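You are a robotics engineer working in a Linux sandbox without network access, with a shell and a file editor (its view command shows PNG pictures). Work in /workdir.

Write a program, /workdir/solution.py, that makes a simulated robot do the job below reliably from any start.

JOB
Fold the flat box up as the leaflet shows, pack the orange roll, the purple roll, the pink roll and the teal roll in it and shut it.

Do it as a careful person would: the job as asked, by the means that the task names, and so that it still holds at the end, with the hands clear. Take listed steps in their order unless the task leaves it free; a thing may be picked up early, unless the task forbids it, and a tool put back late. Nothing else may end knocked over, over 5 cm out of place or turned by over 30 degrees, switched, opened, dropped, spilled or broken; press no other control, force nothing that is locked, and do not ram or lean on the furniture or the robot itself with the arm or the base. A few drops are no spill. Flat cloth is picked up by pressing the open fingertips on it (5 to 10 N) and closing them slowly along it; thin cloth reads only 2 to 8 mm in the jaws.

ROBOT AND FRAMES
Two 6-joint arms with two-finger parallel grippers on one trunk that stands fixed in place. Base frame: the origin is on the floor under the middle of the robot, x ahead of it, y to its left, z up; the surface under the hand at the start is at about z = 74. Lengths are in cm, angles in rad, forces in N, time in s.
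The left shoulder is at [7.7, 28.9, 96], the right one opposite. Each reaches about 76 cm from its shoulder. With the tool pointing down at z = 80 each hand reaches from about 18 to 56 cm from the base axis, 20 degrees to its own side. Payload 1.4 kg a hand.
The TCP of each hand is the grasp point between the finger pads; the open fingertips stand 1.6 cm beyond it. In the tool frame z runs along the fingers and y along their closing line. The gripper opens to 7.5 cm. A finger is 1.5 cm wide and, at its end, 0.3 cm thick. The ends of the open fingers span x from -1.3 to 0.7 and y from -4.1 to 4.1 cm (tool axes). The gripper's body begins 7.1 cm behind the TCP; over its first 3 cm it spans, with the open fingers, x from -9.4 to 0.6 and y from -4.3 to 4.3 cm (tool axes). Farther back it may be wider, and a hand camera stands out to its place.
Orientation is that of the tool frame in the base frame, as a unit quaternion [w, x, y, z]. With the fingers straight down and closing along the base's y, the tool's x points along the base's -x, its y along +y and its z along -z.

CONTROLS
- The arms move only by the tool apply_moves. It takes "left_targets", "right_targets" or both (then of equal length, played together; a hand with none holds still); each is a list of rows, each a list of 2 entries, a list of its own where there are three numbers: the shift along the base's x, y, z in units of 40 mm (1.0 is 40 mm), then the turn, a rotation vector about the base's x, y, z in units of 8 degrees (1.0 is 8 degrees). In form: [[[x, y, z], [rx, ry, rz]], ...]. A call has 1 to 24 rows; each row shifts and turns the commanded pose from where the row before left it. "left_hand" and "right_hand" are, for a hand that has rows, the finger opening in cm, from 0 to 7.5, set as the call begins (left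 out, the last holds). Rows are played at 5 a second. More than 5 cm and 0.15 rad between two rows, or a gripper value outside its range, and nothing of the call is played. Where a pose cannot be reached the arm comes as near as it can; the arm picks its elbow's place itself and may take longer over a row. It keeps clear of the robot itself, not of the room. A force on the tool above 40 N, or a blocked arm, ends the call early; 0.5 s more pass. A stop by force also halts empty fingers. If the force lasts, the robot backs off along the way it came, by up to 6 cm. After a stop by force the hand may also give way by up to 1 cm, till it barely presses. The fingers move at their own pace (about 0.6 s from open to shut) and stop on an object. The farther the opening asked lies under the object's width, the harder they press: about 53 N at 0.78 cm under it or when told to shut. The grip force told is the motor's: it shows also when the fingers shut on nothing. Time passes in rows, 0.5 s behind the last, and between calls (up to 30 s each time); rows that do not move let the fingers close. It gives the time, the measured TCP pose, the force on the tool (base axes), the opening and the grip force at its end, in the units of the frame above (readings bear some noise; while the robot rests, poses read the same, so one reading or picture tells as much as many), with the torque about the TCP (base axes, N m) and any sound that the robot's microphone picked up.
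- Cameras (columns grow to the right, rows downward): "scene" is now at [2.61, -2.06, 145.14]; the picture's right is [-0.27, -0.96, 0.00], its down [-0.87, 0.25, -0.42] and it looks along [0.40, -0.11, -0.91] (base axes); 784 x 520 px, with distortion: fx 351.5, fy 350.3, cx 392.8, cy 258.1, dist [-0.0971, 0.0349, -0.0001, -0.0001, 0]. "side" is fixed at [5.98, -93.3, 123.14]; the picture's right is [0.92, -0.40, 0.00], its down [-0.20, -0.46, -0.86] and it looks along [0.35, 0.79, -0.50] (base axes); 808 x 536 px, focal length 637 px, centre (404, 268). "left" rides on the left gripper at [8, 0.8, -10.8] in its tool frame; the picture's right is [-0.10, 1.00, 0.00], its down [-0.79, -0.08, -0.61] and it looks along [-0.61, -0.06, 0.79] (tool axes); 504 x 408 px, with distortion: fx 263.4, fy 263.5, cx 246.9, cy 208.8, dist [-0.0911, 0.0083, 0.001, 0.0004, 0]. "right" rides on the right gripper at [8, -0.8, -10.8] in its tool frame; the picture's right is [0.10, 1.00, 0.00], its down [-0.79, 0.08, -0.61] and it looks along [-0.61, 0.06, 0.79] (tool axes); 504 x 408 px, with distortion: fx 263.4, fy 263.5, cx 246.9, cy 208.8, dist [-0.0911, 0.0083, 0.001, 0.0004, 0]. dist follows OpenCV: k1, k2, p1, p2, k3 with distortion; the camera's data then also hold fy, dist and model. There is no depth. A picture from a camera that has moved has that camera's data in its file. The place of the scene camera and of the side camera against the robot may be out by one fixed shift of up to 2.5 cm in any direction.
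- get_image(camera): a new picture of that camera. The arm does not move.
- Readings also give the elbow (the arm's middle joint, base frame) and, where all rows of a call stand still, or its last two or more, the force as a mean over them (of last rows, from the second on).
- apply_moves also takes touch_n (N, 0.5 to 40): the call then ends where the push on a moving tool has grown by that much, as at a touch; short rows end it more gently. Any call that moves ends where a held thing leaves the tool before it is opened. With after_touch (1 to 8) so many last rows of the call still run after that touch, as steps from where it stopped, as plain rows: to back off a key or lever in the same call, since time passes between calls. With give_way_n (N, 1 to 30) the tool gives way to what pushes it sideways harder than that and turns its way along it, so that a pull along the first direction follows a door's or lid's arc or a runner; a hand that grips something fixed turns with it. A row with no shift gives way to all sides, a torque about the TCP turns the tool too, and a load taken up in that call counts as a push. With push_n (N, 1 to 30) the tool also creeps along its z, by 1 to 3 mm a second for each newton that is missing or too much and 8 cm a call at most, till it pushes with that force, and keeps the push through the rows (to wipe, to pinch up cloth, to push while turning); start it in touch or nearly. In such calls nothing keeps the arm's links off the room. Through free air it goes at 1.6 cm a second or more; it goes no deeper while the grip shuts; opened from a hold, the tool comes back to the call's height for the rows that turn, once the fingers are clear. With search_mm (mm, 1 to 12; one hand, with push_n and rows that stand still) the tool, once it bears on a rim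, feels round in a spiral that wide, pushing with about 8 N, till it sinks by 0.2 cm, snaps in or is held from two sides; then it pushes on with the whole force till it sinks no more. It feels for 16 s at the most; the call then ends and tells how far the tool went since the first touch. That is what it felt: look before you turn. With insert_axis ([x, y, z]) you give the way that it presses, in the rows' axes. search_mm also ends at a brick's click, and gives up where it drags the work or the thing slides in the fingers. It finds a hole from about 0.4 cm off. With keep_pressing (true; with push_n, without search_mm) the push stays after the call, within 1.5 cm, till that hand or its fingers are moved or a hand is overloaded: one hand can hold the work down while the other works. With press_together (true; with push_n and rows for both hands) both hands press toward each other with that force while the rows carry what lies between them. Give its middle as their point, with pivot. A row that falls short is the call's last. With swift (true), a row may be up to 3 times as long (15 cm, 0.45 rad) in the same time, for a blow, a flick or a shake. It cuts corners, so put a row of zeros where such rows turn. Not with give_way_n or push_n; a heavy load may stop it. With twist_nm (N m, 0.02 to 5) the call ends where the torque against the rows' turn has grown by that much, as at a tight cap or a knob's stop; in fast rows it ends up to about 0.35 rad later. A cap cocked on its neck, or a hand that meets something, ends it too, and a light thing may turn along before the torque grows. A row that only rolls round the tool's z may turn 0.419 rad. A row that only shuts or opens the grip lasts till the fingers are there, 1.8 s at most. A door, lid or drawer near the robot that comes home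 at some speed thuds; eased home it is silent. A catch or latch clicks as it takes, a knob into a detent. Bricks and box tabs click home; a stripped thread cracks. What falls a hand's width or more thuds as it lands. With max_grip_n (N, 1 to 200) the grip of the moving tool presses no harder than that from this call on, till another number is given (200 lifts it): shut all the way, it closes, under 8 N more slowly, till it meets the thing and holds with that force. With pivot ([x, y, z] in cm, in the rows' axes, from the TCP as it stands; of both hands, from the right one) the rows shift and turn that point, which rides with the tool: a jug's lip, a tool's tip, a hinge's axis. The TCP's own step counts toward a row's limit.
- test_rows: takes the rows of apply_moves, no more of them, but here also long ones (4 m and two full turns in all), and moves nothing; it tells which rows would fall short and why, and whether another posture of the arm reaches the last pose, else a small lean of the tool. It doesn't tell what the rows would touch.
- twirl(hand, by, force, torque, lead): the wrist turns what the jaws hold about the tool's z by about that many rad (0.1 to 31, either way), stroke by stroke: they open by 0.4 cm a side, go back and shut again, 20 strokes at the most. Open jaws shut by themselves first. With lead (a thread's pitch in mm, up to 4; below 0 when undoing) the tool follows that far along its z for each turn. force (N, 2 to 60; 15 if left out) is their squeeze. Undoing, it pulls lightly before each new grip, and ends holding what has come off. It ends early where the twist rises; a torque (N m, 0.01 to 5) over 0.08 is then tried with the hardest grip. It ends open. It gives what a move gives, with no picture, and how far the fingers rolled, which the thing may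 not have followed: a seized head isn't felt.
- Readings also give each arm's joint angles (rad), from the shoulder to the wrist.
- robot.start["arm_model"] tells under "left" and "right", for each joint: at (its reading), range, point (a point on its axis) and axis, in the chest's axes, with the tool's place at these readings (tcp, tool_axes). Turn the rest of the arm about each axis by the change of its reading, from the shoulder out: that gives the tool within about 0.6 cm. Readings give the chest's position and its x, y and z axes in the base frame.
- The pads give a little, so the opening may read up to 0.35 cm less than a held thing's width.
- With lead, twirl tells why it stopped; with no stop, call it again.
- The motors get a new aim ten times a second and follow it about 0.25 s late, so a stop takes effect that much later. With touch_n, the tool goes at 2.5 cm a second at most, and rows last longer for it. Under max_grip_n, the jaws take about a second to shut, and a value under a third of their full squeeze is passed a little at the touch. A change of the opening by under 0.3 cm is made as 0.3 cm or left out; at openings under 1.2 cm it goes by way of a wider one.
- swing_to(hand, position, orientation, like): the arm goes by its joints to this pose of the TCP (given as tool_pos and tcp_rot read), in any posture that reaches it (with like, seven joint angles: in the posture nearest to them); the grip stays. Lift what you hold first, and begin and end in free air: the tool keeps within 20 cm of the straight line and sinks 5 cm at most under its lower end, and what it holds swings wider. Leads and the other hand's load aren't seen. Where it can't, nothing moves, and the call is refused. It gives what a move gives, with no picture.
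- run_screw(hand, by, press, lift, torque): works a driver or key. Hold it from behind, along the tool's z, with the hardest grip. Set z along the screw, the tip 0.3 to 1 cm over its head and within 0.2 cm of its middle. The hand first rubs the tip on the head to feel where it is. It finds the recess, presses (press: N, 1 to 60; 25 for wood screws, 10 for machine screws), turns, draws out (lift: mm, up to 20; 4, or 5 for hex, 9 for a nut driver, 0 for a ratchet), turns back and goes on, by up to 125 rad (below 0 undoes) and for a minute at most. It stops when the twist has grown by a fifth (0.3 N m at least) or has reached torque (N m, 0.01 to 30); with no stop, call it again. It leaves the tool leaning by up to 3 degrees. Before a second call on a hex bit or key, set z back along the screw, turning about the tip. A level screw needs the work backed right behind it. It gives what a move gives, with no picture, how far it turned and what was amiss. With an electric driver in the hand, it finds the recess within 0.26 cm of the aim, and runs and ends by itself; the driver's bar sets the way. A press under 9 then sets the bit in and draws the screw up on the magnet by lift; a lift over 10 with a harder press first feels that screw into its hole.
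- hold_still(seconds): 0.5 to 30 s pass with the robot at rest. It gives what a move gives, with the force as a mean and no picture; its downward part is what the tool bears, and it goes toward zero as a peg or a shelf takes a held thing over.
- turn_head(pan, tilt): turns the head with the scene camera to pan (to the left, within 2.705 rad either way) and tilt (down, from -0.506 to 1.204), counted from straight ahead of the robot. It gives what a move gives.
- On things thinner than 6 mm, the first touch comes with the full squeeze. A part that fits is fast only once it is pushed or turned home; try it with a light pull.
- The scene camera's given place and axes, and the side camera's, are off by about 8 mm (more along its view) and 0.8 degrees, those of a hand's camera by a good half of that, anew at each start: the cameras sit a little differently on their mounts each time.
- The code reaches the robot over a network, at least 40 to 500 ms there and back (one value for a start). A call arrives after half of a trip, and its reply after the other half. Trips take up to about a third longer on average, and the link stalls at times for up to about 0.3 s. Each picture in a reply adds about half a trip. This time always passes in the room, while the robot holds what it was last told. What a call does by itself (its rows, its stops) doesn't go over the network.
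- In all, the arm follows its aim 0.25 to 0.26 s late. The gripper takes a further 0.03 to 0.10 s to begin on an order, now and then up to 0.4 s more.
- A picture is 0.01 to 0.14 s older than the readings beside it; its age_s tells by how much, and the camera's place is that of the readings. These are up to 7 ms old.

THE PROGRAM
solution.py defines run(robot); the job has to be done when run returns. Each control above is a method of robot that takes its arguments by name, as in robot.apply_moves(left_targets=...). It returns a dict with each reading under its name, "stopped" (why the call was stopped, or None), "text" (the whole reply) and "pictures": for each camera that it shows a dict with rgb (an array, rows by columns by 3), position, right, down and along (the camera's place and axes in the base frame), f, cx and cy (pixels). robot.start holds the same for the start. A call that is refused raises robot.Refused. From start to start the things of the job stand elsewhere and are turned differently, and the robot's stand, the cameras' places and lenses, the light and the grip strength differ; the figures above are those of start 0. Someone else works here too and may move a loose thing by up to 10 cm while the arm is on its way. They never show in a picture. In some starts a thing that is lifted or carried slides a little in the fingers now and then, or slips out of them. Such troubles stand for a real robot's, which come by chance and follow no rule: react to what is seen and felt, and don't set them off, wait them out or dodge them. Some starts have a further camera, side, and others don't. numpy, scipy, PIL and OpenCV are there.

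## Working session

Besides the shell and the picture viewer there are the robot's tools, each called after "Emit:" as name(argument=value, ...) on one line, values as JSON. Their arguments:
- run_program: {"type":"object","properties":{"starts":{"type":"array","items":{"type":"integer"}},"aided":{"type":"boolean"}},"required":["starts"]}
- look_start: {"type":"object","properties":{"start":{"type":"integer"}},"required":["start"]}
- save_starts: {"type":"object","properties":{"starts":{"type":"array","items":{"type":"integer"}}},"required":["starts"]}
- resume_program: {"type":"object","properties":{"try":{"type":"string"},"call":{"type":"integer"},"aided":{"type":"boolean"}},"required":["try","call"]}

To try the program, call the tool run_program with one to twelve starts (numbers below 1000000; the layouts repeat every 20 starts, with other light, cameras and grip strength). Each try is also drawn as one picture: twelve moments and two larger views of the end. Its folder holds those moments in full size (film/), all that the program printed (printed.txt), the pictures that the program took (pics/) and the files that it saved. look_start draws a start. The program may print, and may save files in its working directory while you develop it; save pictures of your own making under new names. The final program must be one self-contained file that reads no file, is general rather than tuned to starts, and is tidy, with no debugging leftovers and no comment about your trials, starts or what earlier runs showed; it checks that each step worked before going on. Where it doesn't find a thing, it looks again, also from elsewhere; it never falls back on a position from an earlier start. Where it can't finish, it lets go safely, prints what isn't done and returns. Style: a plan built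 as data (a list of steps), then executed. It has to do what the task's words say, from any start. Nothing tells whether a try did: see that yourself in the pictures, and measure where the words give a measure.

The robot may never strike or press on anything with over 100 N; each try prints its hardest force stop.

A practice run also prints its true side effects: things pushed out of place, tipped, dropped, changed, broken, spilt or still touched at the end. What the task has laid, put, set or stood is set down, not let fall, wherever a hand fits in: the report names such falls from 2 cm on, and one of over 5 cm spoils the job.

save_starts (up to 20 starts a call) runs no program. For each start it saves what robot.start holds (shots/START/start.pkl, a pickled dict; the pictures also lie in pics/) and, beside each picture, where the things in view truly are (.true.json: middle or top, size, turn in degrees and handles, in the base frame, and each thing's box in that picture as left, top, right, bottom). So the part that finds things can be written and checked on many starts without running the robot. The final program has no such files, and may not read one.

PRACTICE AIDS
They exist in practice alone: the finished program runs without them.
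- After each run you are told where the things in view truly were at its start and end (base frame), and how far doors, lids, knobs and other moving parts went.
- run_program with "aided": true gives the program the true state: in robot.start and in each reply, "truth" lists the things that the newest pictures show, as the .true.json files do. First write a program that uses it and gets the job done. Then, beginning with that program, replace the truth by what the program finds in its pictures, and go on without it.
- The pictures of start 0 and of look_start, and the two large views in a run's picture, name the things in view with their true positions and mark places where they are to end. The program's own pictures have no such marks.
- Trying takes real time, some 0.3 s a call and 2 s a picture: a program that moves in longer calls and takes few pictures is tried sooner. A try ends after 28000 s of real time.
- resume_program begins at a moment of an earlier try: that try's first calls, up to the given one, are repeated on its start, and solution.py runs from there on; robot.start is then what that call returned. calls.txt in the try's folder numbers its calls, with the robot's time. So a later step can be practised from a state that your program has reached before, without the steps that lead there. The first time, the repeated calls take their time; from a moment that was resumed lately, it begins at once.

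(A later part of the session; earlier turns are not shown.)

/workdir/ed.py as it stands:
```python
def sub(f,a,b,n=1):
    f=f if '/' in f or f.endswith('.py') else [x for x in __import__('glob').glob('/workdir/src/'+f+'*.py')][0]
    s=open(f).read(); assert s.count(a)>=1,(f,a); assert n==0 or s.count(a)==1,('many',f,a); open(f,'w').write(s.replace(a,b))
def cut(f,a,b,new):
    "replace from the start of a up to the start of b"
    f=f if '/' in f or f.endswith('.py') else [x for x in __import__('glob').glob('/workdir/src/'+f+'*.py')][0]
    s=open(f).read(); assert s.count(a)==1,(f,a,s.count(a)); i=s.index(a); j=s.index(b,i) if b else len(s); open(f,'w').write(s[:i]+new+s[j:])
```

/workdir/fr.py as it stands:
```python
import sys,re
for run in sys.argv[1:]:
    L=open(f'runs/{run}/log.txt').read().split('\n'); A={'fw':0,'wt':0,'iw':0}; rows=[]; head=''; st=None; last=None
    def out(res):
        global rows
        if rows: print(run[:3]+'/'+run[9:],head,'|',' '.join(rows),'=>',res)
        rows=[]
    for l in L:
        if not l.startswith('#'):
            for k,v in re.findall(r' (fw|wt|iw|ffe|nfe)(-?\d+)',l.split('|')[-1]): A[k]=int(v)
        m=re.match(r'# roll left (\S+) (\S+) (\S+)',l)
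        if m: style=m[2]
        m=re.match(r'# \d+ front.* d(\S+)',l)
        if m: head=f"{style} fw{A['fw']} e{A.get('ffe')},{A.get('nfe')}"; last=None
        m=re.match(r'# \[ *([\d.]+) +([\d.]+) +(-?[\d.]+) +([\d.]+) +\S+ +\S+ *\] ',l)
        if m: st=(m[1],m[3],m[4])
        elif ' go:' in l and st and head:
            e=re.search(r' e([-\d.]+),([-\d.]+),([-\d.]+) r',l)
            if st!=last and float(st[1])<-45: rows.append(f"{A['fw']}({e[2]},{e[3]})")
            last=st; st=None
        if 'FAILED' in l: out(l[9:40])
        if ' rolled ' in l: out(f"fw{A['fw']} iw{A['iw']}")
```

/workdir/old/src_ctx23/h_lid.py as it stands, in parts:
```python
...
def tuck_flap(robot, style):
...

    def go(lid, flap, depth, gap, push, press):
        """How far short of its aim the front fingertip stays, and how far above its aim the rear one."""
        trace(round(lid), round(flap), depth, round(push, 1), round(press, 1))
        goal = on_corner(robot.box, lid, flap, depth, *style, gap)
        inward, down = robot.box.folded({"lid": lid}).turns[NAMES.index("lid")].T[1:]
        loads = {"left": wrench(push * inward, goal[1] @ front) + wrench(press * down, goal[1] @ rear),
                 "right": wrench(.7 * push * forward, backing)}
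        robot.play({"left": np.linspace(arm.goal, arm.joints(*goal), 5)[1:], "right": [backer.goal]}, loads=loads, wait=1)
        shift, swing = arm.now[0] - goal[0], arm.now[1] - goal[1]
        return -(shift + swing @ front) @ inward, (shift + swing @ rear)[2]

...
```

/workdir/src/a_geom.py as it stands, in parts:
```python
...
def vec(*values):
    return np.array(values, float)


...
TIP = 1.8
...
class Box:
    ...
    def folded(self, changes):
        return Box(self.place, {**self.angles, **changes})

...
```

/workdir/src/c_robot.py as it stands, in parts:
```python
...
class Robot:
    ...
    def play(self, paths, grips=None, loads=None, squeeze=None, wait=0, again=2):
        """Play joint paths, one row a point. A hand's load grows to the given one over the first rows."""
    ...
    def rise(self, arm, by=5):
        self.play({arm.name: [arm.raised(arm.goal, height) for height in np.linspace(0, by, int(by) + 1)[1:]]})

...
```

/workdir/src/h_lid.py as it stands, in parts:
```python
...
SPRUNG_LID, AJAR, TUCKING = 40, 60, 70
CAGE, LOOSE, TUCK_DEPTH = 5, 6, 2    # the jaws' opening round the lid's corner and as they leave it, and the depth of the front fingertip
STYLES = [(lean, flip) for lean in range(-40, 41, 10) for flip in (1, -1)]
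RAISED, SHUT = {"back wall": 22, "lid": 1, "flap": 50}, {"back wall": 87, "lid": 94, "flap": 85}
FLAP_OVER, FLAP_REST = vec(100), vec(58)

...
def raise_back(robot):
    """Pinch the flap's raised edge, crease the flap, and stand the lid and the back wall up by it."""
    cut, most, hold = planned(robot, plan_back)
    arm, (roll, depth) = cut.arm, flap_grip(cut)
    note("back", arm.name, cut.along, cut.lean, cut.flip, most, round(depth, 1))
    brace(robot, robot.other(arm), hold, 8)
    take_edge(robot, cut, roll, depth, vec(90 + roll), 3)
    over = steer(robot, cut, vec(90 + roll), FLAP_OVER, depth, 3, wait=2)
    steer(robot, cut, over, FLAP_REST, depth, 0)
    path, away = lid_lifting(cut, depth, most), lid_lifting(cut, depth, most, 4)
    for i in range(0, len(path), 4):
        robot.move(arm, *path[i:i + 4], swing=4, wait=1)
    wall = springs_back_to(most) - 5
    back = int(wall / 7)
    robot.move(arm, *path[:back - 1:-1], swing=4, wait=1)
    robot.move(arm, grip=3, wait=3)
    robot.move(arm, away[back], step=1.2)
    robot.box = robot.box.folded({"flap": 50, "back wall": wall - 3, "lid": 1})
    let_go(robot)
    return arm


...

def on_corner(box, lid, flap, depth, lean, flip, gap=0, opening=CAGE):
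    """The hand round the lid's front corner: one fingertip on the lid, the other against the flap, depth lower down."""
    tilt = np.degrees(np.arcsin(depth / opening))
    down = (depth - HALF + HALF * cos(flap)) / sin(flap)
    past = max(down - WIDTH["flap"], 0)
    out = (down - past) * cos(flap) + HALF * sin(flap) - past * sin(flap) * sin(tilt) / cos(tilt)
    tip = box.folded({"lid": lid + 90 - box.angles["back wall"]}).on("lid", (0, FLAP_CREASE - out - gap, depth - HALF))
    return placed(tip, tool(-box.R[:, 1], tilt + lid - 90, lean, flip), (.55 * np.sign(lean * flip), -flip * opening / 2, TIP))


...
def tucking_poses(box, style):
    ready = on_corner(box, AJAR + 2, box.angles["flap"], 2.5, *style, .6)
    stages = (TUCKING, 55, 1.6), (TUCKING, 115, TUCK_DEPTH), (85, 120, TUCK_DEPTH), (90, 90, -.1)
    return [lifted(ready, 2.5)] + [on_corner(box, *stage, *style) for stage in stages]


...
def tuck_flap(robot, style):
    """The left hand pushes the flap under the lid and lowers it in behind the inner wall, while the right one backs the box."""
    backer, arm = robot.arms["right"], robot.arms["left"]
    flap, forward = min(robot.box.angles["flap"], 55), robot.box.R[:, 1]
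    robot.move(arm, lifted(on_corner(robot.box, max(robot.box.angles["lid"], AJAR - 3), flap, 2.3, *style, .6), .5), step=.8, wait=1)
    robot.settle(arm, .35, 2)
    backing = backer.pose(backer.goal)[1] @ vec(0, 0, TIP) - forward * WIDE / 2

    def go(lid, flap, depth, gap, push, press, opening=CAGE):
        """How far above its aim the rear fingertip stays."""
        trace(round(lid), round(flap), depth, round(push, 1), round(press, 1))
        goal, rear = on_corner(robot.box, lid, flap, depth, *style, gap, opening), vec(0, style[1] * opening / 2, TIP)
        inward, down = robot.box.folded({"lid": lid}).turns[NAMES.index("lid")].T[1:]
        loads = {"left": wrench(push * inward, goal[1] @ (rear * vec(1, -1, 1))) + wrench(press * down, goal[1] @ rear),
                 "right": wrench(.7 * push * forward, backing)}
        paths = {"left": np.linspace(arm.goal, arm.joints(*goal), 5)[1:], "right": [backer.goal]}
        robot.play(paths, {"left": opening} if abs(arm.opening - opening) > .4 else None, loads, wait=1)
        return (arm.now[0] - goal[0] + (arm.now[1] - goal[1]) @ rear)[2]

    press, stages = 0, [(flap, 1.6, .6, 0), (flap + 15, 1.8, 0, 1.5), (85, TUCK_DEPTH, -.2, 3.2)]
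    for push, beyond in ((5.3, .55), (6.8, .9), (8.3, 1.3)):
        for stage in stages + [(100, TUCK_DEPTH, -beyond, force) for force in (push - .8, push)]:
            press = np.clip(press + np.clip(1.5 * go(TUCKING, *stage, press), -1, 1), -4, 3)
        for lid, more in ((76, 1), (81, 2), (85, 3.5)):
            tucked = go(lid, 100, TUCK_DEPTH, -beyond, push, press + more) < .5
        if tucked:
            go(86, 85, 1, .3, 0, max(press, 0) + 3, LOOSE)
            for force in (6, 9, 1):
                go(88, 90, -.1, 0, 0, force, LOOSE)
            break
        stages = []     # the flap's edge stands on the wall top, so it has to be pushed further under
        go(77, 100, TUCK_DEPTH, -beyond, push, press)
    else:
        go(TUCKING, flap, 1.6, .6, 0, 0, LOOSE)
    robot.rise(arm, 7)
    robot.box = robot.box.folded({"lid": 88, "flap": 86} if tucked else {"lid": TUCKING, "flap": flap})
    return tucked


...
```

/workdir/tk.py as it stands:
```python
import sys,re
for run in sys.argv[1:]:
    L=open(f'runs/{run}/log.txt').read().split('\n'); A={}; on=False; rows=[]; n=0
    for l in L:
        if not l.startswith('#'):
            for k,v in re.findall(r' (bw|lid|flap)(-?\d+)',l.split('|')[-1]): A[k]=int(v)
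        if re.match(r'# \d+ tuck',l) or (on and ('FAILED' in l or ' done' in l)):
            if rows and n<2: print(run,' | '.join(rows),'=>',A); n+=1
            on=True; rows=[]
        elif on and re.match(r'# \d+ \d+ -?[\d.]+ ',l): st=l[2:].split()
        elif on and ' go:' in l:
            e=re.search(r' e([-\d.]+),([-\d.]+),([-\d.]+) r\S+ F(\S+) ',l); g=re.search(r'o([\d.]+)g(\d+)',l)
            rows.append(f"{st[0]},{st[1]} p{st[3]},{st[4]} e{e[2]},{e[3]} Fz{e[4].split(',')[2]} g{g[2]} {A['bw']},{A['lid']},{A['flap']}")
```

```bash
cd /workdir && cat src/e_roll.py
```

```text
# ---------------------------------------------------------------- folding a panel off the table

SLIDES = 62              # above this slant between a panel and a pad, its edge slides
PRESS, INWARD = 22, 3    # how the thumb bears on the card, N
OVERTURNING = vec(-5, -17)      # the same, while it pushes a steep panel over
PINCHED = 14             # from this angle on, an edge is high enough to be pinched
CREASE_YIELD = 1.25      # N cm for each cm of crease
CREASE_LENGTH = {name: 3.5 if "ear" in name else 15 if "wing" in name else 14.4 if name == "flap" else 16 for name in NAMES}
WIDTH = {"far side": 3.92, "near side": 3.92, "front wall": 3.89, "wall top": .68, "inner wall": 3.71,
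         "back wall": 3.92, "lid": 16.27, "flap": 3.1, "far wing": 3.1, "near wing": 3.1}


def springs_back_to(angle):
    return np.maximum(.6 * (angle - 13), 0)


def crease_torque(name, angle, rest):
    return CREASE_YIELD * CREASE_LENGTH[name] * np.clip((angle - rest) / (15 + rest / 1.5), -1, 1)


def heading(degrees):
    return vec(cos(degrees), sin(degrees))


def cross(a, b):
    return a[0] * b[1] - a[1] * b[0]


class Section:
    """A hand in a cut across a chain of panels. Points are (out, up) from the first crease, which lies on the table."""

    def __init__(self, robot, arm, chain, along, lean, flip):
        self.robot, self.arm, self.chain = robot, arm, chain
        self.along, self.lean, self.flip = along, lean, flip
        self.widths = np.array([WIDTH[name] for name in chain])
        self.aim()

    def aim(self):
        middle, self.axis = self.robot.box.crease(self.chain[0])
        self.axis = unit(self.axis * [1, 1, 0])
        self.middle, self.out = middle + self.axis * self.along, np.cross(UP, self.axis)
        self.rests = np.array([self.robot.box.angles[name] for name in self.chain])

    def point(self, out, up):
        return self.middle + self.out * out + UP * up

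    def pose(self, point, roll, side=0, back=0):
        """The hand with its fingertips' line through point, which lies side cm outward of the jaws' middle."""
        R = tool(self.out, roll, self.lean, self.flip)
        corner = .55 * np.sign(self.lean * self.flip)
        return placed(self.point(*(point + back * heading(roll + 90))), R, (corner, self.flip * side, TIP))

    def thumbed(self, roll, opening, thumb, back=0):
        return self.pose(thumb, roll, -opening / 2, back)

    def bear(self, roll, opening, thumb, force, twist=0, **options):
        """Roll the hand about the thumb, which exerts a force on the card."""
        goal = self.thumbed(roll, opening, thumb)
        self.robot.move(self.arm, goal, load=self.load(goal, thumb, force, twist), **options)

    def load(self, pose, point, force, twist=0):
        """A force (out, up) at a point, and a torque that folds."""
        return wrench(self.out * force[0] + UP * force[1], self.point(*point) - pose[0]) + np.r_[0, 0, 0, self.axis * twist]

    def bent(self, total):
        """The creases' angles with the last panel at this angle: they share alike until the first one yields."""
        shares = np.full(len(self.chain), min((total - self.rests.sum()) / len(self.chain), 14.0))
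        return self.rests + np.r_[total - self.rests.sum() - shares[1:].sum(), shares[1:]]

    def left_by(self, total):
        """The angles that the creases keep once the last panel has been at this angle."""
        return np.maximum(self.rests, springs_back_to(self.bent(total)))

    def corners(self, angles):
        slopes = np.cumsum(angles)
        return np.cumsum(np.c_[np.r_[0, self.widths * cos(slopes)], np.r_[0, self.widths * sin(slopes)]], 0)

    def edge(self, angles):
        """The outer rim of the last panel's edge."""
        return self.corners(angles)[-1] + HALF * heading(sum(angles) - 90)

    def total_at(self, height):
        """The last panel's angle when its edge is at this height."""
        totals = np.arange(0, 91, 5.)
        return np.interp(height, [self.edge(self.bent(total))[1] for total in totals], totals)

    def grip(self, total, inset, depth, steepest=90):
        """The roll, the opening and the thumb's place that hold the panel at an angle; None if there are none.

        The thumb stands inset from the crease. The edge sticks depth up the other pad until the panel slants
        enough to let it slide.
        """
        roll, way, deep = 0, heading(total), np.interp(total, (115, 140), (.38, .28)) * self.widths.sum()

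        def roll_for(depth):
            roll = np.degrees(np.arctan2(*edge[::-1]) - np.arcsin(min(1, depth / np.linalg.norm(edge))))
            return roll if total - roll < 90 else np.degrees(np.arctan2(*(edge - depth * way)[::-1]))

        for _ in range(2):
            thumb = vec(-inset, HALF + .28 * sin(np.clip(roll, 0, steepest)))
            edge = self.edge(self.bent(total)) - thumb
            roll = roll_for(np.interp(total - roll_for(depth), (SLIDES, SLIDES + 25), (depth, deep)))
        locked, roll = roll > steepest > total - SLIDES, min(roll, steepest)
        opening = edge @ heading(roll) if total - roll < 90 else cross(edge, way) / sin(total - roll)
        return None if locked or opening < 1.3 or edge @ heading(roll) < .45 else (roll, opening, thumb)

    def pinch(self, angles, roll, depth, back=0):
        """With the edge depth up the outer pad and the inner fingertip on the panel: the pose and the opening."""
        slant = min(sum(angles) - roll, 90)
        opening = (depth * cos(slant) + 2 * HALF) / sin(slant)
        return self.pose(self.edge(angles), roll, opening / 2, back - depth), opening

    def bending(self, pose, angles, press):
        """The load that bends the creases while it keeps the first one on the table."""
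        return self.load(pose, (0, 0), (0, -press), crease_torque(self.chain[0], angles[0], self.rests[0]))

    def room(self, poses, opening, press=5, also=()):
        """For each pose how well the arm takes it; negative if it does not."""
        q = joints_of(self.arm, poses)
        touching = [PANELS[self.chain[0]][0]] + family(self.chain[0]) + list(also)
        room = np.minimum(self.arm.margin(q) * 10 - .5, 3 * (self.middle[0] - self.robot.brink))
        reached = room > 0
        if reached.any():
            room[reached] = np.minimum(room[reached], self.robot.clearance(self.arm, q[reached], opening, None, touching, False, press) - .3)
        return room


def sections(robot, chain, leans=range(-30, 31, 10)):
    return [Section(robot, arm, chain, along, lean, flip)
            for arm in robot.arms.values() for along in (0, -1.5, 1.5, -3, 3) for lean in leans for flip in (1, -1)]


def first_grip(cut):
    """How far behind the crease the thumb can stand, and how far up the other pad the edge then lies."""
    width, rest = cut.widths.sum(), cut.rests.sum()
    share, opening = (.38, WIDE - .5) if rest < 50 else (.6, 6.6)
    depth = np.clip(cut.edge(cut.rests)[1], 0, share * width)
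    return next(d for d in np.arange(width + 1.5, 0, -.05) if cut.grip(rest, d, depth)[1] < opening), depth


def over_thumb(cut, roll, opening, thumb, height):
    """The hand above its place; at a raised panel it keeps further out, so that the outer finger clears the edge."""
    return lifted(cut.thumbed(roll, opening, thumb + vec(min(cut.edge(cut.rests)[1] / 2, 1, -thumb[0] / 3), 0)), height)


def plan_thumb(robot, chain):
    """The hand and its place that fold a chain best. A panel that lies nearly flat only rises with an upright hand."""
    flat = sum(robot.box.angles[name] for name in chain) < 9
    cuts = sections(robot, chain, (0,) if flat else (0, -10, 10, -20, 20))
    inset, depth = first_grip(cuts[0])
    first, opening, thumb = cuts[0].grip(cuts[0].rests.sum(), inset, depth)
    rolls = np.r_[first, np.arange(38, first, -5.)[::-1]]

    def rate(cut):
        poses = [over_thumb(cut, first, opening, thumb, 7)] + [cut.thumbed(roll, opening, thumb) for roll in rolls]
        rooms = np.minimum.accumulate(cut.room(poses, WIDE, PRESS))[1:]
        cut.steepest, room = rolls[rooms > 0].max(initial=0), rooms[rolls >= 20][0]
        if room <= 0:
            return 0
        if cut.rests.sum() < 40:
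            strain = max(cut.arm.lead(cut.arm.joints(*poses[1]), wrench(-PRESS * UP)) - 8.3, 0)
        else:
            rolled = cut.thumbed(min(27, cut.steepest), opening, thumb)
            strain = max(cut.arm.lead(cut.arm.joints(*rolled), cut.load(rolled, thumb, OVERTURNING)) - 10, 0) / 2
        return max(.05, min(room, 1.5) / 4 + cut.steepest / 45 - abs(cut.lean) / 150 - abs(cut.along) / 70 - strain / 3)

    return best_of(cuts, rate)


def plant_thumb(robot, chain, press=PRESS, inset=np.inf):
    """Press one finger on the card, at most inset behind a crease, with the other on the table at the panel's edge."""
    cut = planned(robot, plan_thumb, chain)
    arm, (farthest, depth) = cut.arm, first_grip(cut)
    inset = min(inset, farthest)
    roll, opening, thumb = cut.grip(cut.rests.sum(), inset, depth)
    roll, wide = roll - 1, min(opening + .6, WIDE)
    note("thumb", chain, arm.name, cut.along, cut.lean, cut.flip, cut.steepest, f"rest {cut.rests.sum():.0f} inset {inset:.1f} depth {depth:.1f}")
    robot.make_way(arm, [over_thumb(cut, roll, wide, thumb, 7), cut.thumbed(cut.steepest, opening, thumb)])
    robot.travel(arm, over_thumb(cut, roll, wide, thumb, 7), WIDE)
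    robot.look(arm.name)
    cut.aim()
    if depth > 1:
        robot.move(arm, over_thumb(cut, roll, wide, thumb, 4.5), step=1, wait=1)
        robot.settle(arm, .35, 2)
    robot.move(arm, over_thumb(cut, roll, wide, thumb, 1.4), lifted(cut.thumbed(roll, wide, thumb), 1.2), step=1, grip=wide, wait=1)
    robot.settle(arm, .25)
    cut.middle += UP * robot.land(arm, cut.thumbed(roll, wide, thumb))
    cut.bear(roll, opening, thumb, (0, -2), grip=opening - .2, squeeze=20, wait=3)
    for share in (.5, 1):
        cut.bear(roll, opening, thumb, share * vec(-INWARD, -press), wait=3)
    return cut, inset, depth


def lift_thumb(robot, cut, inset, roll, reached, opening):
    for press in (.5 * PRESS, 1):
        cut.bear(np.clip(roll, 8, 25), opening, vec(-inset, 2 * HALF), (0, -press), swing=7, grip=opening, squeeze=20, wait=2)
    robot.rise(cut.arm)
    robot.box = robot.box.folded(dict(zip(cut.chain, cut.left_by(reached))))


def fold(robot, chain, squeeze, inset):
    """With the thumb planted, the other finger carries a panel's edge up by friction, until one of them slips."""
    press, squash = max(PRESS, squeeze + 3), .012 * squeeze
    cut, inset, depth = plant_thumb(robot, chain, press, inset)
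    arm, reached = cut.arm, cut.rests.sum()
    roll, opening, thumb = cut.grip(reached, inset, depth)
    robot.move(arm, load=arm.load, grip=opening - 2.5, squeeze=squeeze, wait=4)
    T0(cut, roll, squeeze)
    inset += np.clip(arm.opening + squash - opening, -.8, .3)
    for total in np.arange(reached + 7, 85, 7):
        grip = cut.grip(total, max(inset, .1), depth, cut.steepest)
        if not grip or cut.left_by(reached).sum() > PINCHED + 5:
            break
        roll, opening, thumb = grip
        try:
            cut.bear(roll, opening, thumb, (-INWARD, -press if roll < 10 else -PRESS), 25, swing=4.5)
        except Stopped:
            break
        slipped = max(opening - squash - arm.opening, 0) / cos(roll)
        T1(cut, roll, total, slipped)
        if arm.squeeze < 1.2 or slipped > 1:
            break
        reached = max(reached, min(total, cut.total_at(2 * HALF + arm.opening * sin(roll))))
        inset -= slipped
        cut.middle -= cut.out * slipped
    if cut.rests.sum() >= 2:       # a raised edge always gains a little
        reached = max(reached, next(total for total in range(90) if cut.left_by(total).sum() > cut.rests.sum() + 1.4))
    lift_thumb(robot, cut, inset, roll, reached, arm.opening + .6)
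    T2(cut, reached)


def flatten(robot, chain, most):
    """Push a steep panel over to the angle most: with the thumb planted, the other fingertip pushes its face."""
    cut, inset, depth = plant_thumb(robot, chain, -OVERTURNING[1])
    arm, reached, roll = cut.arm, cut.rests.sum(), 0
    for total in np.linspace(reached, most, 9)[1:]:
        grip = cut.grip(total, inset, depth, cut.steepest)
        if not grip:
            break
        roll, opening, thumb = grip
        try:
            force = np.interp(total, (115, 140), (-2, OVERTURNING[0])), OVERTURNING[1]
            twist = np.interp(total, (125, 150), (10, -15))
            cut.bear(roll, opening, thumb, force, twist, swing=4.5, grip=opening - .25, squeeze=20, wait=1)
        except Stopped:
            break
        trace(f"total {total:.0f} roll {roll:.0f} opening {opening:.2f} wider {arm.opening + .25 - opening:.2f} inset {inset:.2f}")
        reached = total
    lift_thumb(robot, cut, inset, roll, reached, WIDE)
    return arm


def take_edge(robot, cut, roll, depth, closed, press):
    """Straddle a raised edge and shut the jaws on it, while the panel rises to the angles closed."""
    arm = cut.arm
    robot.travel(arm, cut.pinch(cut.rests, roll, depth, depth + 5)[0], 6)
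    robot.look(arm.name)
    cut.aim()
    pose, opening = cut.pinch(cut.rests, roll, depth)
    robot.move(arm, cut.pinch(cut.rests, roll, depth, depth + 1)[0], step=1, grip=opening + 1.2, wait=1)
    robot.settle(arm, .25)
    if cut.edge(cut.rests)[1] - depth * cos(roll) < .4:
        cut.middle += UP * robot.land(arm, pose)
    else:
        robot.move(arm, pose, step=.4, wait=2)
    for share in (1 / 3, 2 / 3, 1):
        cut.middle += UP * .1
        angles = cut.rests + (closed - cut.rests) * share
        pose, opening = cut.pinch(angles, roll, depth)
        robot.move(arm, pose, load=cut.bending(pose, angles, press), grip=opening * (opening > 1.2), squeeze=200, step=.6, wait=2)
    if not arm.pinches():
        if cut.rests.sum() < 40:
            robot.box = robot.box.folded(dict.fromkeys(cut.chain, 2 / len(cut.chain)))
        raise Failed(f"the fingers missed the {cut.chain[-1]}")


def steer(robot, cut, start, end, depth, press, wait=0):
    """Bend a pinched panel's chain from one set of angles toward another, as far as the arm reaches. Returns the angles reached."""
    def pose(angles):
        return cut.pinch(angles, sum(angles) - 90, depth)[0]

    count = max(1, int(np.ceil(max(np.abs(np.cumsum(end - start)).max() / 20, np.linalg.norm(cut.edge(end) - cut.edge(start)) / 5))))
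    stages = [angles for angles in np.linspace(start, end, 4 * count + 1)[1:] if cut.arm.margin(cut.arm.joints(*pose(angles)), 0) > 0]
    for i in range(0, len(stages), 4):
        start = stages[i:i + 4][-1]
        robot.move(cut.arm, *map(pose, stages[i:i + 4]), swing=9, step=3, load=cut.bending(pose(start), start, press),
                   wait=wait * (i + 4 >= len(stages)))
        cut.rests = np.maximum(cut.rests, springs_back_to(start))
    return start


def pinch_depth(cut, roll):
    """How far up the outer pad a raised edge can be taken."""
    return min(2.2, (cut.edge(cut.rests)[1] + HALF) / cos(roll), (cut.widths[-1] - .6) * sin(cut.rests.sum() - roll))


def plan_curl(robot, chain):
    rolls = np.arange(-25, 76, 5.)

    def rate(cut):
        turning = cut.room([cut.pinch(cut.bent(90 + roll), roll, 2)[0] for roll in rolls], 1)
        entering = cut.room([cut.pinch(cut.rests, roll, pinch_depth(cut, roll), back)[0] for roll in rolls[:6] for back in (0, 6)], 6)
        starts = np.flatnonzero(np.minimum(turning[:6], entering.reshape(-1, 2).min(1)) > 0)
        if not len(starts):
            return 0
        first = starts[np.abs(rolls[starts] - np.clip(cut.rests.sum() - 40, -25, 0)).argmin()]
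        cut.rolls = rolls[first], rolls[first + np.argmax(np.r_[turning[first:], -1] < 0) - 1]
        return (cut.rolls[1] - .4 * max(cut.rolls[0] - cut.rests.sum() + 40, 0) - abs(cut.lean) / 6 - abs(cut.along) / 3) / 35

    return best_of(sections(robot, chain), rate)


def curl(robot, chain):
    """Pinch a raised panel and turn it over, so that it springs back to a steep angle."""
    cut = planned(robot, plan_curl, chain)
    arm, (first, last), press = cut.arm, cut.rolls, 5
    depth = pinch_depth(cut, first)
    note("curl", chain, arm.name, cut.along, cut.lean, cut.flip, first, last, round(depth, 1))
    closed, over = cut.bent(90 + first), cut.bent(90 + last)
    robot.make_way(arm, [cut.pinch(cut.bent(90 + roll), roll, depth, back)[0] for roll in (first, last / 2, last) for back in (0, 7)])
    take_edge(robot, cut, first, depth, closed, press)
    over = steer(robot, cut, closed, over, depth, press, wait=2)
    eased = steer(robot, cut, over, cut.bent(max(cut.rests.sum(), 90 + first)), depth, 1, wait=1)
    robot.move(arm, grip=3, wait=3)
    robot.move(arm, cut.pinch(eased, sum(eased) - 90, depth, depth + 4)[0], step=1.2, grip=4)
    robot.box = robot.box.folded(dict(zip(chain, cut.rests)))
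    return arm
```

```bash
cd /workdir && for s in 22 23 24 27 28 30 31; do python3 tk.py 112_start$s | head -1 | sed -E 's/^(.{12}).*(\| 7[56],)/\1 \2/' | cut -c1-520; echo; done
```

```text
112_start22 70,51 p0,0 e0.1,-1.1 Fz1 g0 91,75,49 | 70,66 p1.5,0 e0.0,-1.3 Fz1 g1 91,76,53 | 70,85 p0.2,-1.0 e0.5,-1.0 Fz0 g1 87,80,56 | 70,100 p0.6,-2.0 e1.1,-1.3 Fz1 g1 85,83,66 | 70,100 p2.1,-3.0 e0.7,-1.2 Fz2 g2 85,83,80 | 70,100 p3.0,-4.0 e0.7,-1.2 Fz1 g3 85,82,89 | 77,100 p3.8,-3.0 e-0.2,-0.3 Fz-1 g2 85,85,101 | 81,100 p3.8,-2.0 e-0.4,-0.5 Fz0 g2 85,89,104 | 85,100 p3.8,0.0 e-0.1,-0.4 Fz2 g4 85,89,100 | 88,90 p0,6 e-0.5,-1.2 Fz6 g0 87,95,84 | 88,90 p0,9 e-0.8,-1.0 Fz10 g1 87,95,84 | 88,90 p0,1 e-1.2,-0.8 Fz6 g

112_start23 70,49 p0,0 e0.0,0.3 Fz2 g0 91,67,48 | 70,64 p1.5,0 e0.0,0.0 Fz1 g1 90,71,61 | 70,85 p1.5,-0.0 e0.4,-0.1 Fz0 g2 86,76,68 | 70,85 p2.7,-0.2 e0.1,0.0 Fz0 g1 84,77,73 | 70,100 p3.1,-0.3 e0.9,-0.2 Fz2 g2 84,77,85 | 70,100 p4.6,-0.7 e0.2,-0.1 Fz2 g2 84,77,102 | 77,100 p5.1,0.1 e-0.2,0.0 Fz1 g2 85,83,112 | 81,100 p5.1,1.1 e-0.3,-0.3 Fz0 g2 85,87,114 | 85,100 p5.1,3.1 e-0.2,0.5 Fz4 g7 85,86,112 | 77,100 p5.1,-0.9 e-0.5,0.5 Fz1 g2 85,83,119 | 70,100 p5.1,-0.9 e-0.7,0.1 Fz-1 g2 84,74,130 | 77,100 p3.6,0.4 e-1.4,1

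112_start24 70,51 p0,0 e0.4,-1.1 Fz0 g0 91,74,49 | 70,66 p1.5,0 e0.0,-1.1 Fz1 g0 91,76,52 | 70,85 p0.5,-1.0 e0.7,-0.9 Fz0 g1 91,76,57 | 70,85 p1.8,-2.0 e0.2,-0.6 Fz0 g1 86,79,67 | 70,100 p1.8,-3.0 e0.8,-0.5 Fz2 g2 86,79,78 | 70,100 p3.3,-3.8 e0.2,-0.4 Fz3 g3 85,79,93 | 77,100 p3.6,-3.0 e-0.1,-0.2 Fz1 g2 86,85,100 | 81,100 p3.6,-2.0 e-0.1,-0.5 Fz0 g2 86,89,100 | 85,100 p3.6,0.0 e0.2,-0.5 Fz3 g4 86,90,92 | 88,90 p0,6 e-0.3,-1.2 Fz7 g0 87,95,84 | 88,90 p0,9 e-0.4,-1.1 Fz10 g0 87,95,84 | 88,90 p0,1 e0.0,-0.9 Fz1 g0 87,

112_start27 70,54 p0,0 e0.2,-0.7 Fz2 g0 91,72,49 | 70,69 p1.5,0 e0.0,-0.7 Fz0 g0 91,74,54 | 70,85 p0.9,-1.0 e0.4,-0.5 Fz0 g1 91,74,63 | 70,100 p1.6,-1.9 e0.7,-0.3 Fz2 g2 87,76,78 | 70,100 p3.1,-2.4 e0.2,-0.2 Fz3 g2 84,78,90 | 77,100 p3.6,-1.8 e-0.1,-0.4 Fz0 g2 86,84,98 | 81,100 p3.6,-0.8 e-0.1,-0.5 Fz0 g2 86,88,98 | 85,100 p3.6,1.2 e0.3,-0.8 Fz2 g0 86,91,88 | 88,90 p0,6 e-0.3,-1.2 Fz6 g0 87,95,84 | 88,90 p0,9 e-0.4,-1.1 Fz10 g0 87,95,84 | 88,90 p0,1 e-0.7,-1.1 Fz4 g1 87,95,84 => {'bw': 87, 'lid': 95, 'flap': 84}

112_start28 70,48 p0,0 e0.2,0.3 Fz0 g0 91,68,50 | 70,63 p1.5,0 e0.1,0.3 Fz2 g1 89,72,63 | 70,85 p2.0,0.4 e0.6,-0.3 Fz1 g2 85,80,69 | 70,85 p3.5,-0.2 e0.4,-0.2 Fz0 g1 85,80,80 | 70,85 p4.4,-0.6 e-0.1,0.4 Fz1 g2 85,77,90 | 70,100 p4.5,0.0 e1.2,-0.5 Fz3 g3 85,80,96 | 70,100 p6.0,-0.9 e0.6,-0.4 Fz1 g3 85,80,115 | 70,100 p7.2,-1.6 e0.3,-0.2 Fz3 g4 85,80,116 | 77,100 p7.8,-1.0 e-1.6,2.3 Fz2 g3 84,74,133 | 77,100 p7.8,-1.0 e-2.4,1.6 Fz1 g3 84,74,139 | 77,100 p7.8,-1.0 e-2.5,1.7 Fz-1 g3 84,74,139 | 81,100 p7.8,0.0 e-2.8,2.

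112_start30 70,48 p0,0 e0.1,0.5 Fz3 g0 91,66,49 | 70,63 p1.5,0 e-0.5,0.4 Fz1 g0 91,68,62 | 70,85 p0.5,0.6 e0.5,0.1 Fz2 g1 90,72,62 | 70,85 p2.0,0.6 e0.4,-0.1 Fz0 g1 88,73,67 | 70,85 p3.1,0.4 e0.0,0.0 Fz1 g1 87,73,74 | 70,100 p3.1,0.4 e0.8,-0.2 Fz2 g2 84,77,78 | 70,100 p4.6,0.0 e0.2,-0.1 Fz3 g1 84,76,93 | 77,100 p5.0,0.9 e-0.2,-0.1 Fz0 g2 84,82,101 | 81,100 p5.0,1.9 e-0.2,-0.1 Fz1 g1 86,86,103 | 85,100 p5.0,3.9 e0.3,-0.5 Fz2 g5 86,89,97 | 88,90 p0,6 e0.0,-1.2 Fz4 g0 88,95,85 | 88,90 p0,9 e-0.1,-1.2 Fz6 g0 88,95,85 |
```

```bash
cd /workdir && cp -r src old/src_ctx24 && cat > /tmp/p.py <<'EOF'
from ed import *
sub('h_lid','''CAGE, LOOSE, TUCK_DEPTH = 5, 6, 2    # the jaws' opening round the lid's corner and as they leave it, and the depth of the front fingertip''','''CAGE, TUCK_DEPTH = 5, 2      # the jaws' opening round the lid's corner, and the depth of the front fingertip''')
sub('h_lid','''"lid": 1, "flap": 50}, {"back wall": 87''','''"lid": 1, "flap": 57}, {"back wall": 87''')
sub('h_lid','vec(100), vec(58)','vec(112), vec(58)')
sub('h_lid','''robot.box.folded({"flap": 50, "back wall": wall - 3, "lid": 1})''','''robot.box.folded({**RAISED, "back wall": wall - 3})''')
sub('h_lid','''def on_corner(box, lid, flap, depth, lean, flip, gap=0, opening=CAGE):''','''def on_corner(box, lid, flap, depth, lean, flip, gap=0):''')
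sub('h_lid','np.arcsin(depth / opening)','np.arcsin(depth / CAGE)')
sub('h_lid','-flip * opening / 2, TIP))','-flip * CAGE / 2, TIP))')
sub('h_lid','''stages = (TUCKING, 55, 1.6), (TUCKING, 115, TUCK_DEPTH), (85, 120, TUCK_DEPTH), (90, 90, -.1)''','''stages = (TUCKING, 55, 1.6), (TUCKING, 115, TUCK_DEPTH), (85, 120, TUCK_DEPTH), (90, 90, -.1)''')
sub('h_lid','''flap, forward = min(robot.box.angles["flap"], 55), robot.box.R[:, 1]''','''flap, forward = np.clip(robot.box.angles["flap"], 40, 58), robot.box.R[:, 1]''')
sub('h_lid','''push, press, opening=CAGE):''','''push, press):''')
sub('h_lid','''*style, gap, opening), vec(0, style[1] * opening / 2, TIP)''','''*style, gap), vec(0, style[1] * CAGE / 2, TIP)''')
sub('h_lid','''robot.play(paths, {"left": opening} if abs(arm.opening - opening) > .4 else None, loads, wait=1)''','''robot.play(paths, None, loads, wait=1)''')
cut('h_lid','''    press, stages = 0, [(flap, 1.6''','''    robot.rise(arm, 7)
    robot.box = robot.box.folded({"lid": 88''','''    press, stages = 0, [(flap, 1.6, .6, 0), (68, 1.9, 0, .8), (78, TUCK_DEPTH, -.1, 1.8), (88, TUCK_DEPTH, -.2, 2.8)]
    for push, beyond in ((4.3, .55), (5.5, .8), (6.8, 1.1)):
        for stage in stages + [(100, TUCK_DEPTH, -beyond, force) for force in (push - .8, push)]:
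            press = np.clip(press + np.clip(1.5 * go(TUCKING, *stage, press), -1, 1), -4, 3)
        go(76, 100, TUCK_DEPTH, -beyond, push, press + 1)
        tucked = go(82, 100, TUCK_DEPTH, -beyond, push, press + 2.5) < .35 and go(85, 100, 1.1, -beyond, push, press + 3.5) < .9
        if tucked:
            for force in (6, 9, 1):
                go(88, 90, -.1, 0, 0, force)
            break
        stages = []     # the flap's edge stands on the wall top, so it has to be pushed further under
        go(77, 100, TUCK_DEPTH, -beyond, push, press)
    else:
        go(TUCKING, flap, 1.6, .6, 0, 0)
''')
EOF
python3 /tmp/p.py; cat ed.py; sed -n '/^def tuck_flap/,/^def shut_lid/p' src/h_lid.py; grep -n LOOSE src/*.py
```

```text
def sub(f,a,b,n=1):
    f=f if '/' in f or f.endswith('.py') else [x for x in __import__('glob').glob('/workdir/src/'+f+'*.py')][0]
    s=open(f).read(); assert s.count(a)>=1,(f,a); assert n==0 or s.count(a)==1,('many',f,a); open(f,'w').write(s.replace(a,b))
def cut(f,a,b,new):
    "replace from the start of a up to the start of b"
    f=f if '/' in f or f.endswith('.py') else [x for x in __import__('glob').glob('/workdir/src/'+f+'*.py')][0]
    s=open(f).read(); assert s.count(a)==1,(f,a,s.count(a)); i=s.index(a); j=s.index(b,i) if b else len(s); open(f,'w').write(s[:i]+new+s[j:])
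def tuck_flap(robot, style):
    """The left hand pushes the flap under the lid and lowers it in behind the inner wall, while the right one backs the box."""
    backer, arm = robot.arms["right"], robot.arms["left"]
    flap, forward = np.clip(robot.box.angles["flap"], 40, 58), robot.box.R[:, 1]
    robot.move(arm, lifted(on_corner(robot.box, max(robot.box.angles["lid"], AJAR - 3), flap, 2.3, *style, .6), .5), step=.8, wait=1)
    robot.settle(arm, .35, 2)
    backing = backer.pose(backer.goal)[1] @ vec(0, 0, TIP) - forward * WIDE / 2

    def go(lid, flap, depth, gap, push, press):
        """How far above its aim the rear fingertip stays."""
        trace(round(lid), round(flap), depth, round(push, 1), round(press, 1))
        goal, rear = on_corner(robot.box, lid, flap, depth, *style, gap), vec(0, style[1] * CAGE / 2, TIP)
        inward, down = robot.box.folded({"lid": lid}).turns[NAMES.index("lid")].T[1:]
        loads = {"left": wrench(push * inward, goal[1] @ (rear * vec(1, -1, 1))) + wrench(press * down, goal[1] @ rear),
                 "right": wrench(.7 * push * forward, backing)}
        paths = {"left": np.linspace(arm.goal, arm.joints(*goal), 5)[1:], "right": [backer.goal]}
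        robot.play(paths, None, loads, wait=1)
        return (arm.now[0] - goal[0] + (arm.now[1] - goal[1]) @ rear)[2]

    press, stages = 0, [(flap, 1.6, .6, 0), (68, 1.9, 0, .8), (78, TUCK_DEPTH, -.1, 1.8), (88, TUCK_DEPTH, -.2, 2.8)]
    for push, beyond in ((4.3, .55), (5.5, .8), (6.8, 1.1)):
        for stage in stages + [(100, TUCK_DEPTH, -beyond, force) for force in (push - .8, push)]:
            press = np.clip(press + np.clip(1.5 * go(TUCKING, *stage, press), -1, 1), -4, 3)
        go(76, 100, TUCK_DEPTH, -beyond, push, press + 1)
        tucked = go(82, 100, TUCK_DEPTH, -beyond, push, press + 2.5) < .35 and go(85, 100, 1.1, -beyond, push, press + 3.5) < .9
        if tucked:
            for force in (6, 9, 1):
                go(88, 90, -.1, 0, 0, force)
            break
        stages = []     # the flap's edge stands on the wall top, so it has to be pushed further under
        go(77, 100, TUCK_DEPTH, -beyond, push, press)
    else:
        go(TUCKING, flap, 1.6, .6, 0, 0)
    robot.rise(arm, 7)
    robot.box = robot.box.folded({"lid": 88, "flap": 86} if tucked else {"lid": TUCKING, "flap": flap})
    return tucked


def shut_lid(robot):
```

```bash
cd /workdir && python3 fr.py $(ls runs | grep -E '^11[23]_') | cut -c1-210
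```

```text
112/22 -10 fw19 e82,89 | 43(-0.1,0.3) 54(0.0,-0.1) 77(-0.2,0.4) 72(-0.2,-0.4) 78(-0.2,0.0) 80(-0.3,0.0) 81(-0.3,0.3) 81(-0.4,0.1) => fw90 iw99
112/23 -20 fw20 e76,87 | 47(-0.2,0.3) 56(0.1,-0.2) 79(0.0,0.0) 87(-0.2,-0.3) 90(-0.2,0.0) 90(-0.3,0.0) 90(-0.3,0.1) 90(-0.2,0.3) => fw89 iw99
112/24 -10 fw19 e81,88 | 43(0.0,0.0) 56(0.1,-0.3) 84(-0.2,0.2) 87(-0.3,-0.2) 90(-0.4,0.0) 90(-0.4,0.0) 90(-0.4,0.3) 90(-0.3,0.4) => fw89 iw99
112/27 -20 fw21 e72,88 | 44(-0.1,0.1) 58(0.0,-0.2) 83(-0.2,0.2) 85(-0.2,-0.1) 88(-0.3,0.2) 90(-0.4,0.1) 90(-0.4,0.3) 90(-0.4,0.5) => fw90 iw98
112/28 -30 fw23 e84,86 | 44(-0.2,-0.1) 58(0.0,-0.6) 83(0.3,-0.4) 90(0.2,-0.4) 90(0.1,-0.2) 90(0.1,-0.3) 90(0.1,0.0) 91(0.2,0.3) => fw90 iw105
112/30 -20 fw18 e67,88 | 46(-0.1,0.5) 56(0.1,0.4) 77(-0.1,0.6) 77(-0.1,-0.3) 81(-0.2,0.1) 84(-0.3,0.2) 82(-0.1,0.1) 84(-0.2,0.1) => fw90 iw99
112/31 -30 fw20 e83,89 | 41(-0.1,0.3) 52(0.2,0.0) 85(-0.2,0.4) 87(-0.2,-0.1) 90(-0.3,0.2) 90(-0.3,0.1) 90(-0.2,0.3) 91(-0.3,0.6) => fw90 iw100
112/32 -30 fw28 e82,89 | 50(-0.2,0.1) 73(-0.2,0.3) 91(-0.3,0.3) 91(-0.2,0.3) 91(-0.1,0.6) 91(-0.1,0.5) 91(0.0,0.3) 91(-0.1,0.2) => fw89 iw99
112/33 -30 fw19 e78,88 | 43(-0.2,0.2) 53(0.1,-0.2) 78(0.0,0.2) 88(-0.3,-0.1) 90(-0.4,0.2) 90(-0.5,0.2) 90(-0.3,0.5) 90(-0.4,0.4) => fw90 iw98
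112/34 -30 fw27 e83,90 | 28(0.3,-0.3) 51(-0.1,0.1) 70(-0.1,0.4) 70(-0.3,-0.1) 70(-0.3,-0.1) 68(0.0,0.3) 81(-0.7,1.9) 30(-0.4,-2.3) => the fingers missed the inner wa
112/34 -20 fw43 e83,90 | 48(0.0,-0.3) 71(0.1,-0.3) 91(0.3,-0.3) 91(0.3,-0.2) 91(0.3,0.1) 91(0.3,0.1) 91(0.4,0.3) 91(0.4,0.3) => fw90 iw103
112/35 -30 fw28 e79,90 | 43(-0.2,-0.2) 59(0.0,-0.4) 88(0.0,-0.1) 90(0.0,-0.5) 91(0.0,0.0) 91(0.0,0.2) 91(-0.1,0.0) 91(-0.2,0.3) => fw90 iw100
112/39 -20 fw18 e82,87 | 43(-0.1,0.1) 56(0.0,0.0) 86(-0.3,0.2) 89(-0.3,-0.3) 91(-0.3,0.1) 91(-0.3,0.3) 91(-0.3,0.2) 91(-0.3,0.4) => fw90 iw99
113/40 -30 fw19 e82,84 | 32(-0.2,-0.1) 50(-0.3,0.0) 67(-0.1,0.0) 67(-0.3,-0.5) 72(-0.3,-0.4) 60(0.1,-0.2) 28(1.0,-1.3) 39(0.7,-0.5) => fw90 iw105
113/41 -20 fw24 e81,88 | 44(-0.1,0.1) 58(0.0,0.0) 85(-0.3,0.2) 86(-0.2,0.1) 89(-0.4,0.5) 91(-0.4,0.6) 91(-0.4,0.3) 91(-0.4,0.4) => fw89 iw99
113/43 -10 fw17 e82,87 | 41(0.0,0.3) 53(0.1,0.0) 76(-0.2,0.5) 74(-0.2,-0.5) 78(-0.3,-0.1) 78(-0.3,-0.3) 80(-0.3,0.2) 81(-0.4,0.2) => fw89 iw100
113/45 -30 fw36 e84,90 | 42(0.1,0.0) 64(0.0,0.1) 89(-0.1,0.2) 91(0.0,0.1) 91(-0.1,0.3) 91(0.0,0.1) 91(0.0,0.2) 91(0.0,0.5) => fw90 iw100
113/46 -20 fw18 e84,89 | 44(-0.2,0.3) 53(0.2,-0.1) 81(-0.1,0.2) 86(-0.2,0.0) 89(-0.3,0.4) 91(-0.3,0.5) 91(-0.4,0.6) 91(-0.4,0.5) => fw90 iw99
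113/48 -30 fw20 e82,87 | 42(-0.3,0.2) 54(0.0,-0.2) 81(-0.2,0.1) 85(-0.2,-0.5) 88(-0.3,0.0) 91(-0.4,-0.1) 87(-0.2,0.0) 91(-0.4,0.3) => fw89 iw100
113/49 -20 fw21 e83,85 | 45(-0.3,0.1) 59(-0.1,0.0) 85(-0.3,0.3) 85(-0.1,-0.1) 89(-0.3,0.2) 90(-0.3,0.3) 90(-0.2,0.1) 90(-0.3,0.6) => fw90 iw99
113/52 -20 fw20 e82,86 | 44(-0.1,0.1) 58(-0.1,0.1) 79(-0.3,0.4) 87(-1.1,1.7) => the front wall does not rise
113/52 -20 fw45 e82,86 | 45(0.1,-0.4) 62(0.0,-0.2) 90(-0.5,0.6) 90(-0.6,1.1) 90(-0.6,1.3) 90(-0.7,1.4) 90(-0.6,1.3) 90(-0.4,1.1) => fw90 iw100
113/55 -30 fw18 e82,89 | 42(-0.4,-0.1) 44(0.2,-0.7) 43(0.6,-1.5) 75(-3.0,5.1) => the front wall does not rise
113/55 -30 fw15 e82,89 | 54(-0.5,0.2) 61(0.1,-0.4) 91(0.1,-0.3) 81(0.1,-1.6) => the front wall does not rise
113/55 -30 fw45 e82,89 | 49(0.4,-1.0) 71(0.9,-1.6) 71(1.5,-1.7) => the front wall does not rise
113/55 -30 fw45 e83,89 | 45(-0.2,-0.7) 56(-0.2,-0.7) 91(0.0,-0.5) 80(0.1,-1.3) 57(0.2,-1.2) 44(0.6,-1.4) 29(0.8,-1.6) => the front wall does not rise
113/55 -30 fw37 e82,89 | 37(-0.2,-0.3) 68(-0.4,-0.2) 91(0.0,-0.2) 70(0.2,-1.3) 59(0.3,-1.0) 45(0.4,-0.9) 32(0.4,-0.8) => the front wall does not rise
113/55 -30 fw39 e82,89 | 39(0.0,-0.4) 66(-0.3,-0.2) 91(-0.1,-0.2) 75(0.2,-1.1) 91(0.1,1.5) 79(0.2,-0.9) 83(0.1,-0.8) 91(0.1,-0.5) => fw89 iw99
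113/56 -20 fw18 e82,88 | 48(-0.1,0.4) 58(0.1,-0.1) 84(-0.3,0.2) 90(-0.3,-0.5) 90(-0.3,0.0) 90(-0.4,0.1) 91(-0.4,0.3) 91(-0.5,0.4) => fw52 iw45
113/56 -30 fw52 e84,88 | 54(0.7,-1.5) 59(1.3,-2.2) 90(2.0,-2.0) => the front wall does not rise
113/56 -30 fw53 e82,89 | 53(0.0,-0.3) 72(0.1,-0.6) 91(0.4,-0.7) 91(0.6,-0.2) 91(0.6,0.1) 91(0.4,0.3) 91(0.5,0.5) 91(0.4,0.4) => fw90 iw99
113/57 -10 fw20 e82,84 | 47(-0.1,0.1) 62(0.0,-0.1) 88(-0.3,0.2) 88(-0.1,-0.2) 91(-0.2,0.2) 91(-0.2,0.3) 91(-0.2,0.3) 91(-0.2,0.5) => fw89 iw99
113/58 -20 fw18 e80,91 | 46(-0.1,0.3) 57(0.1,-0.1) 84(-0.2,0.3) 90(-0.2,0.0) 91(-0.2,0.4) 91(-0.2,0.4) 91(-0.2,0.5) 91(-0.3,0.6) => fw89 iw99
```

```bash
cd /workdir && grep -n -E "roll left|FAILED|front " runs/113_start55/notes.txt | cut -c1-150 | sed -n 1,40p
```

```text
53:== 7 fold the far front ear in call 390
54:ear far front ear right [10.32 12.35  0.  ] [-1.  0.  0.] -1 [ 12.78 152.78]
58:== 8 fold the near front ear in call 421
59:ear near front ear left [-10.32  12.35   0.  ] [0.98 0.21 0.  ] -1 [ 23.95 163.95]
66:== 10 fold the front wall up call 473
78:roll left 0 -30 1
80:646 front fw18/19 wt52/55 iw6/4 B38,-22,-17 d1.4,1.7,2.8
83:roll left 0 -30 1
84:648 front fw18/24 wt52/49 B38,-22,-17 d1.7,1.1,3.5
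85:FAILED the front wall does not rise
87:roll left 0 -30 1
89:683 front fw15/16 wt49/57 iw5/4 B37,-22,-14 d1.5,1.4,3.6
90:FAILED the front wall does not rise
92:roll left 0 -30 1
94:716 front ffe82/84 fw45/28 wt56/57 iw7/18 B37,-22,-14 d1.8,3.1,3.3
95:FAILED the front wall does not rise
97:roll left 0 -30 1
99:754 front ffe82/84 fw45/47 wt56/57 iw7/5 B37,-23,-16 d1.6,1.1,2.9
116:FAILED the front wall does not rise
118:roll left 0 -30 1
120:843 front fw37/40 wt60/57 iw6/9 B37,-23,-16 d1.6,1.0,2.8
126:FAILED the front wall does not rise
128:roll left 0 -30 1
130:900 front fw39/42 wt61/57 iw6/10 B37,-23,-15 d1.6,1.0,3.3
189:FAILED the fingers missed the orange roll
```

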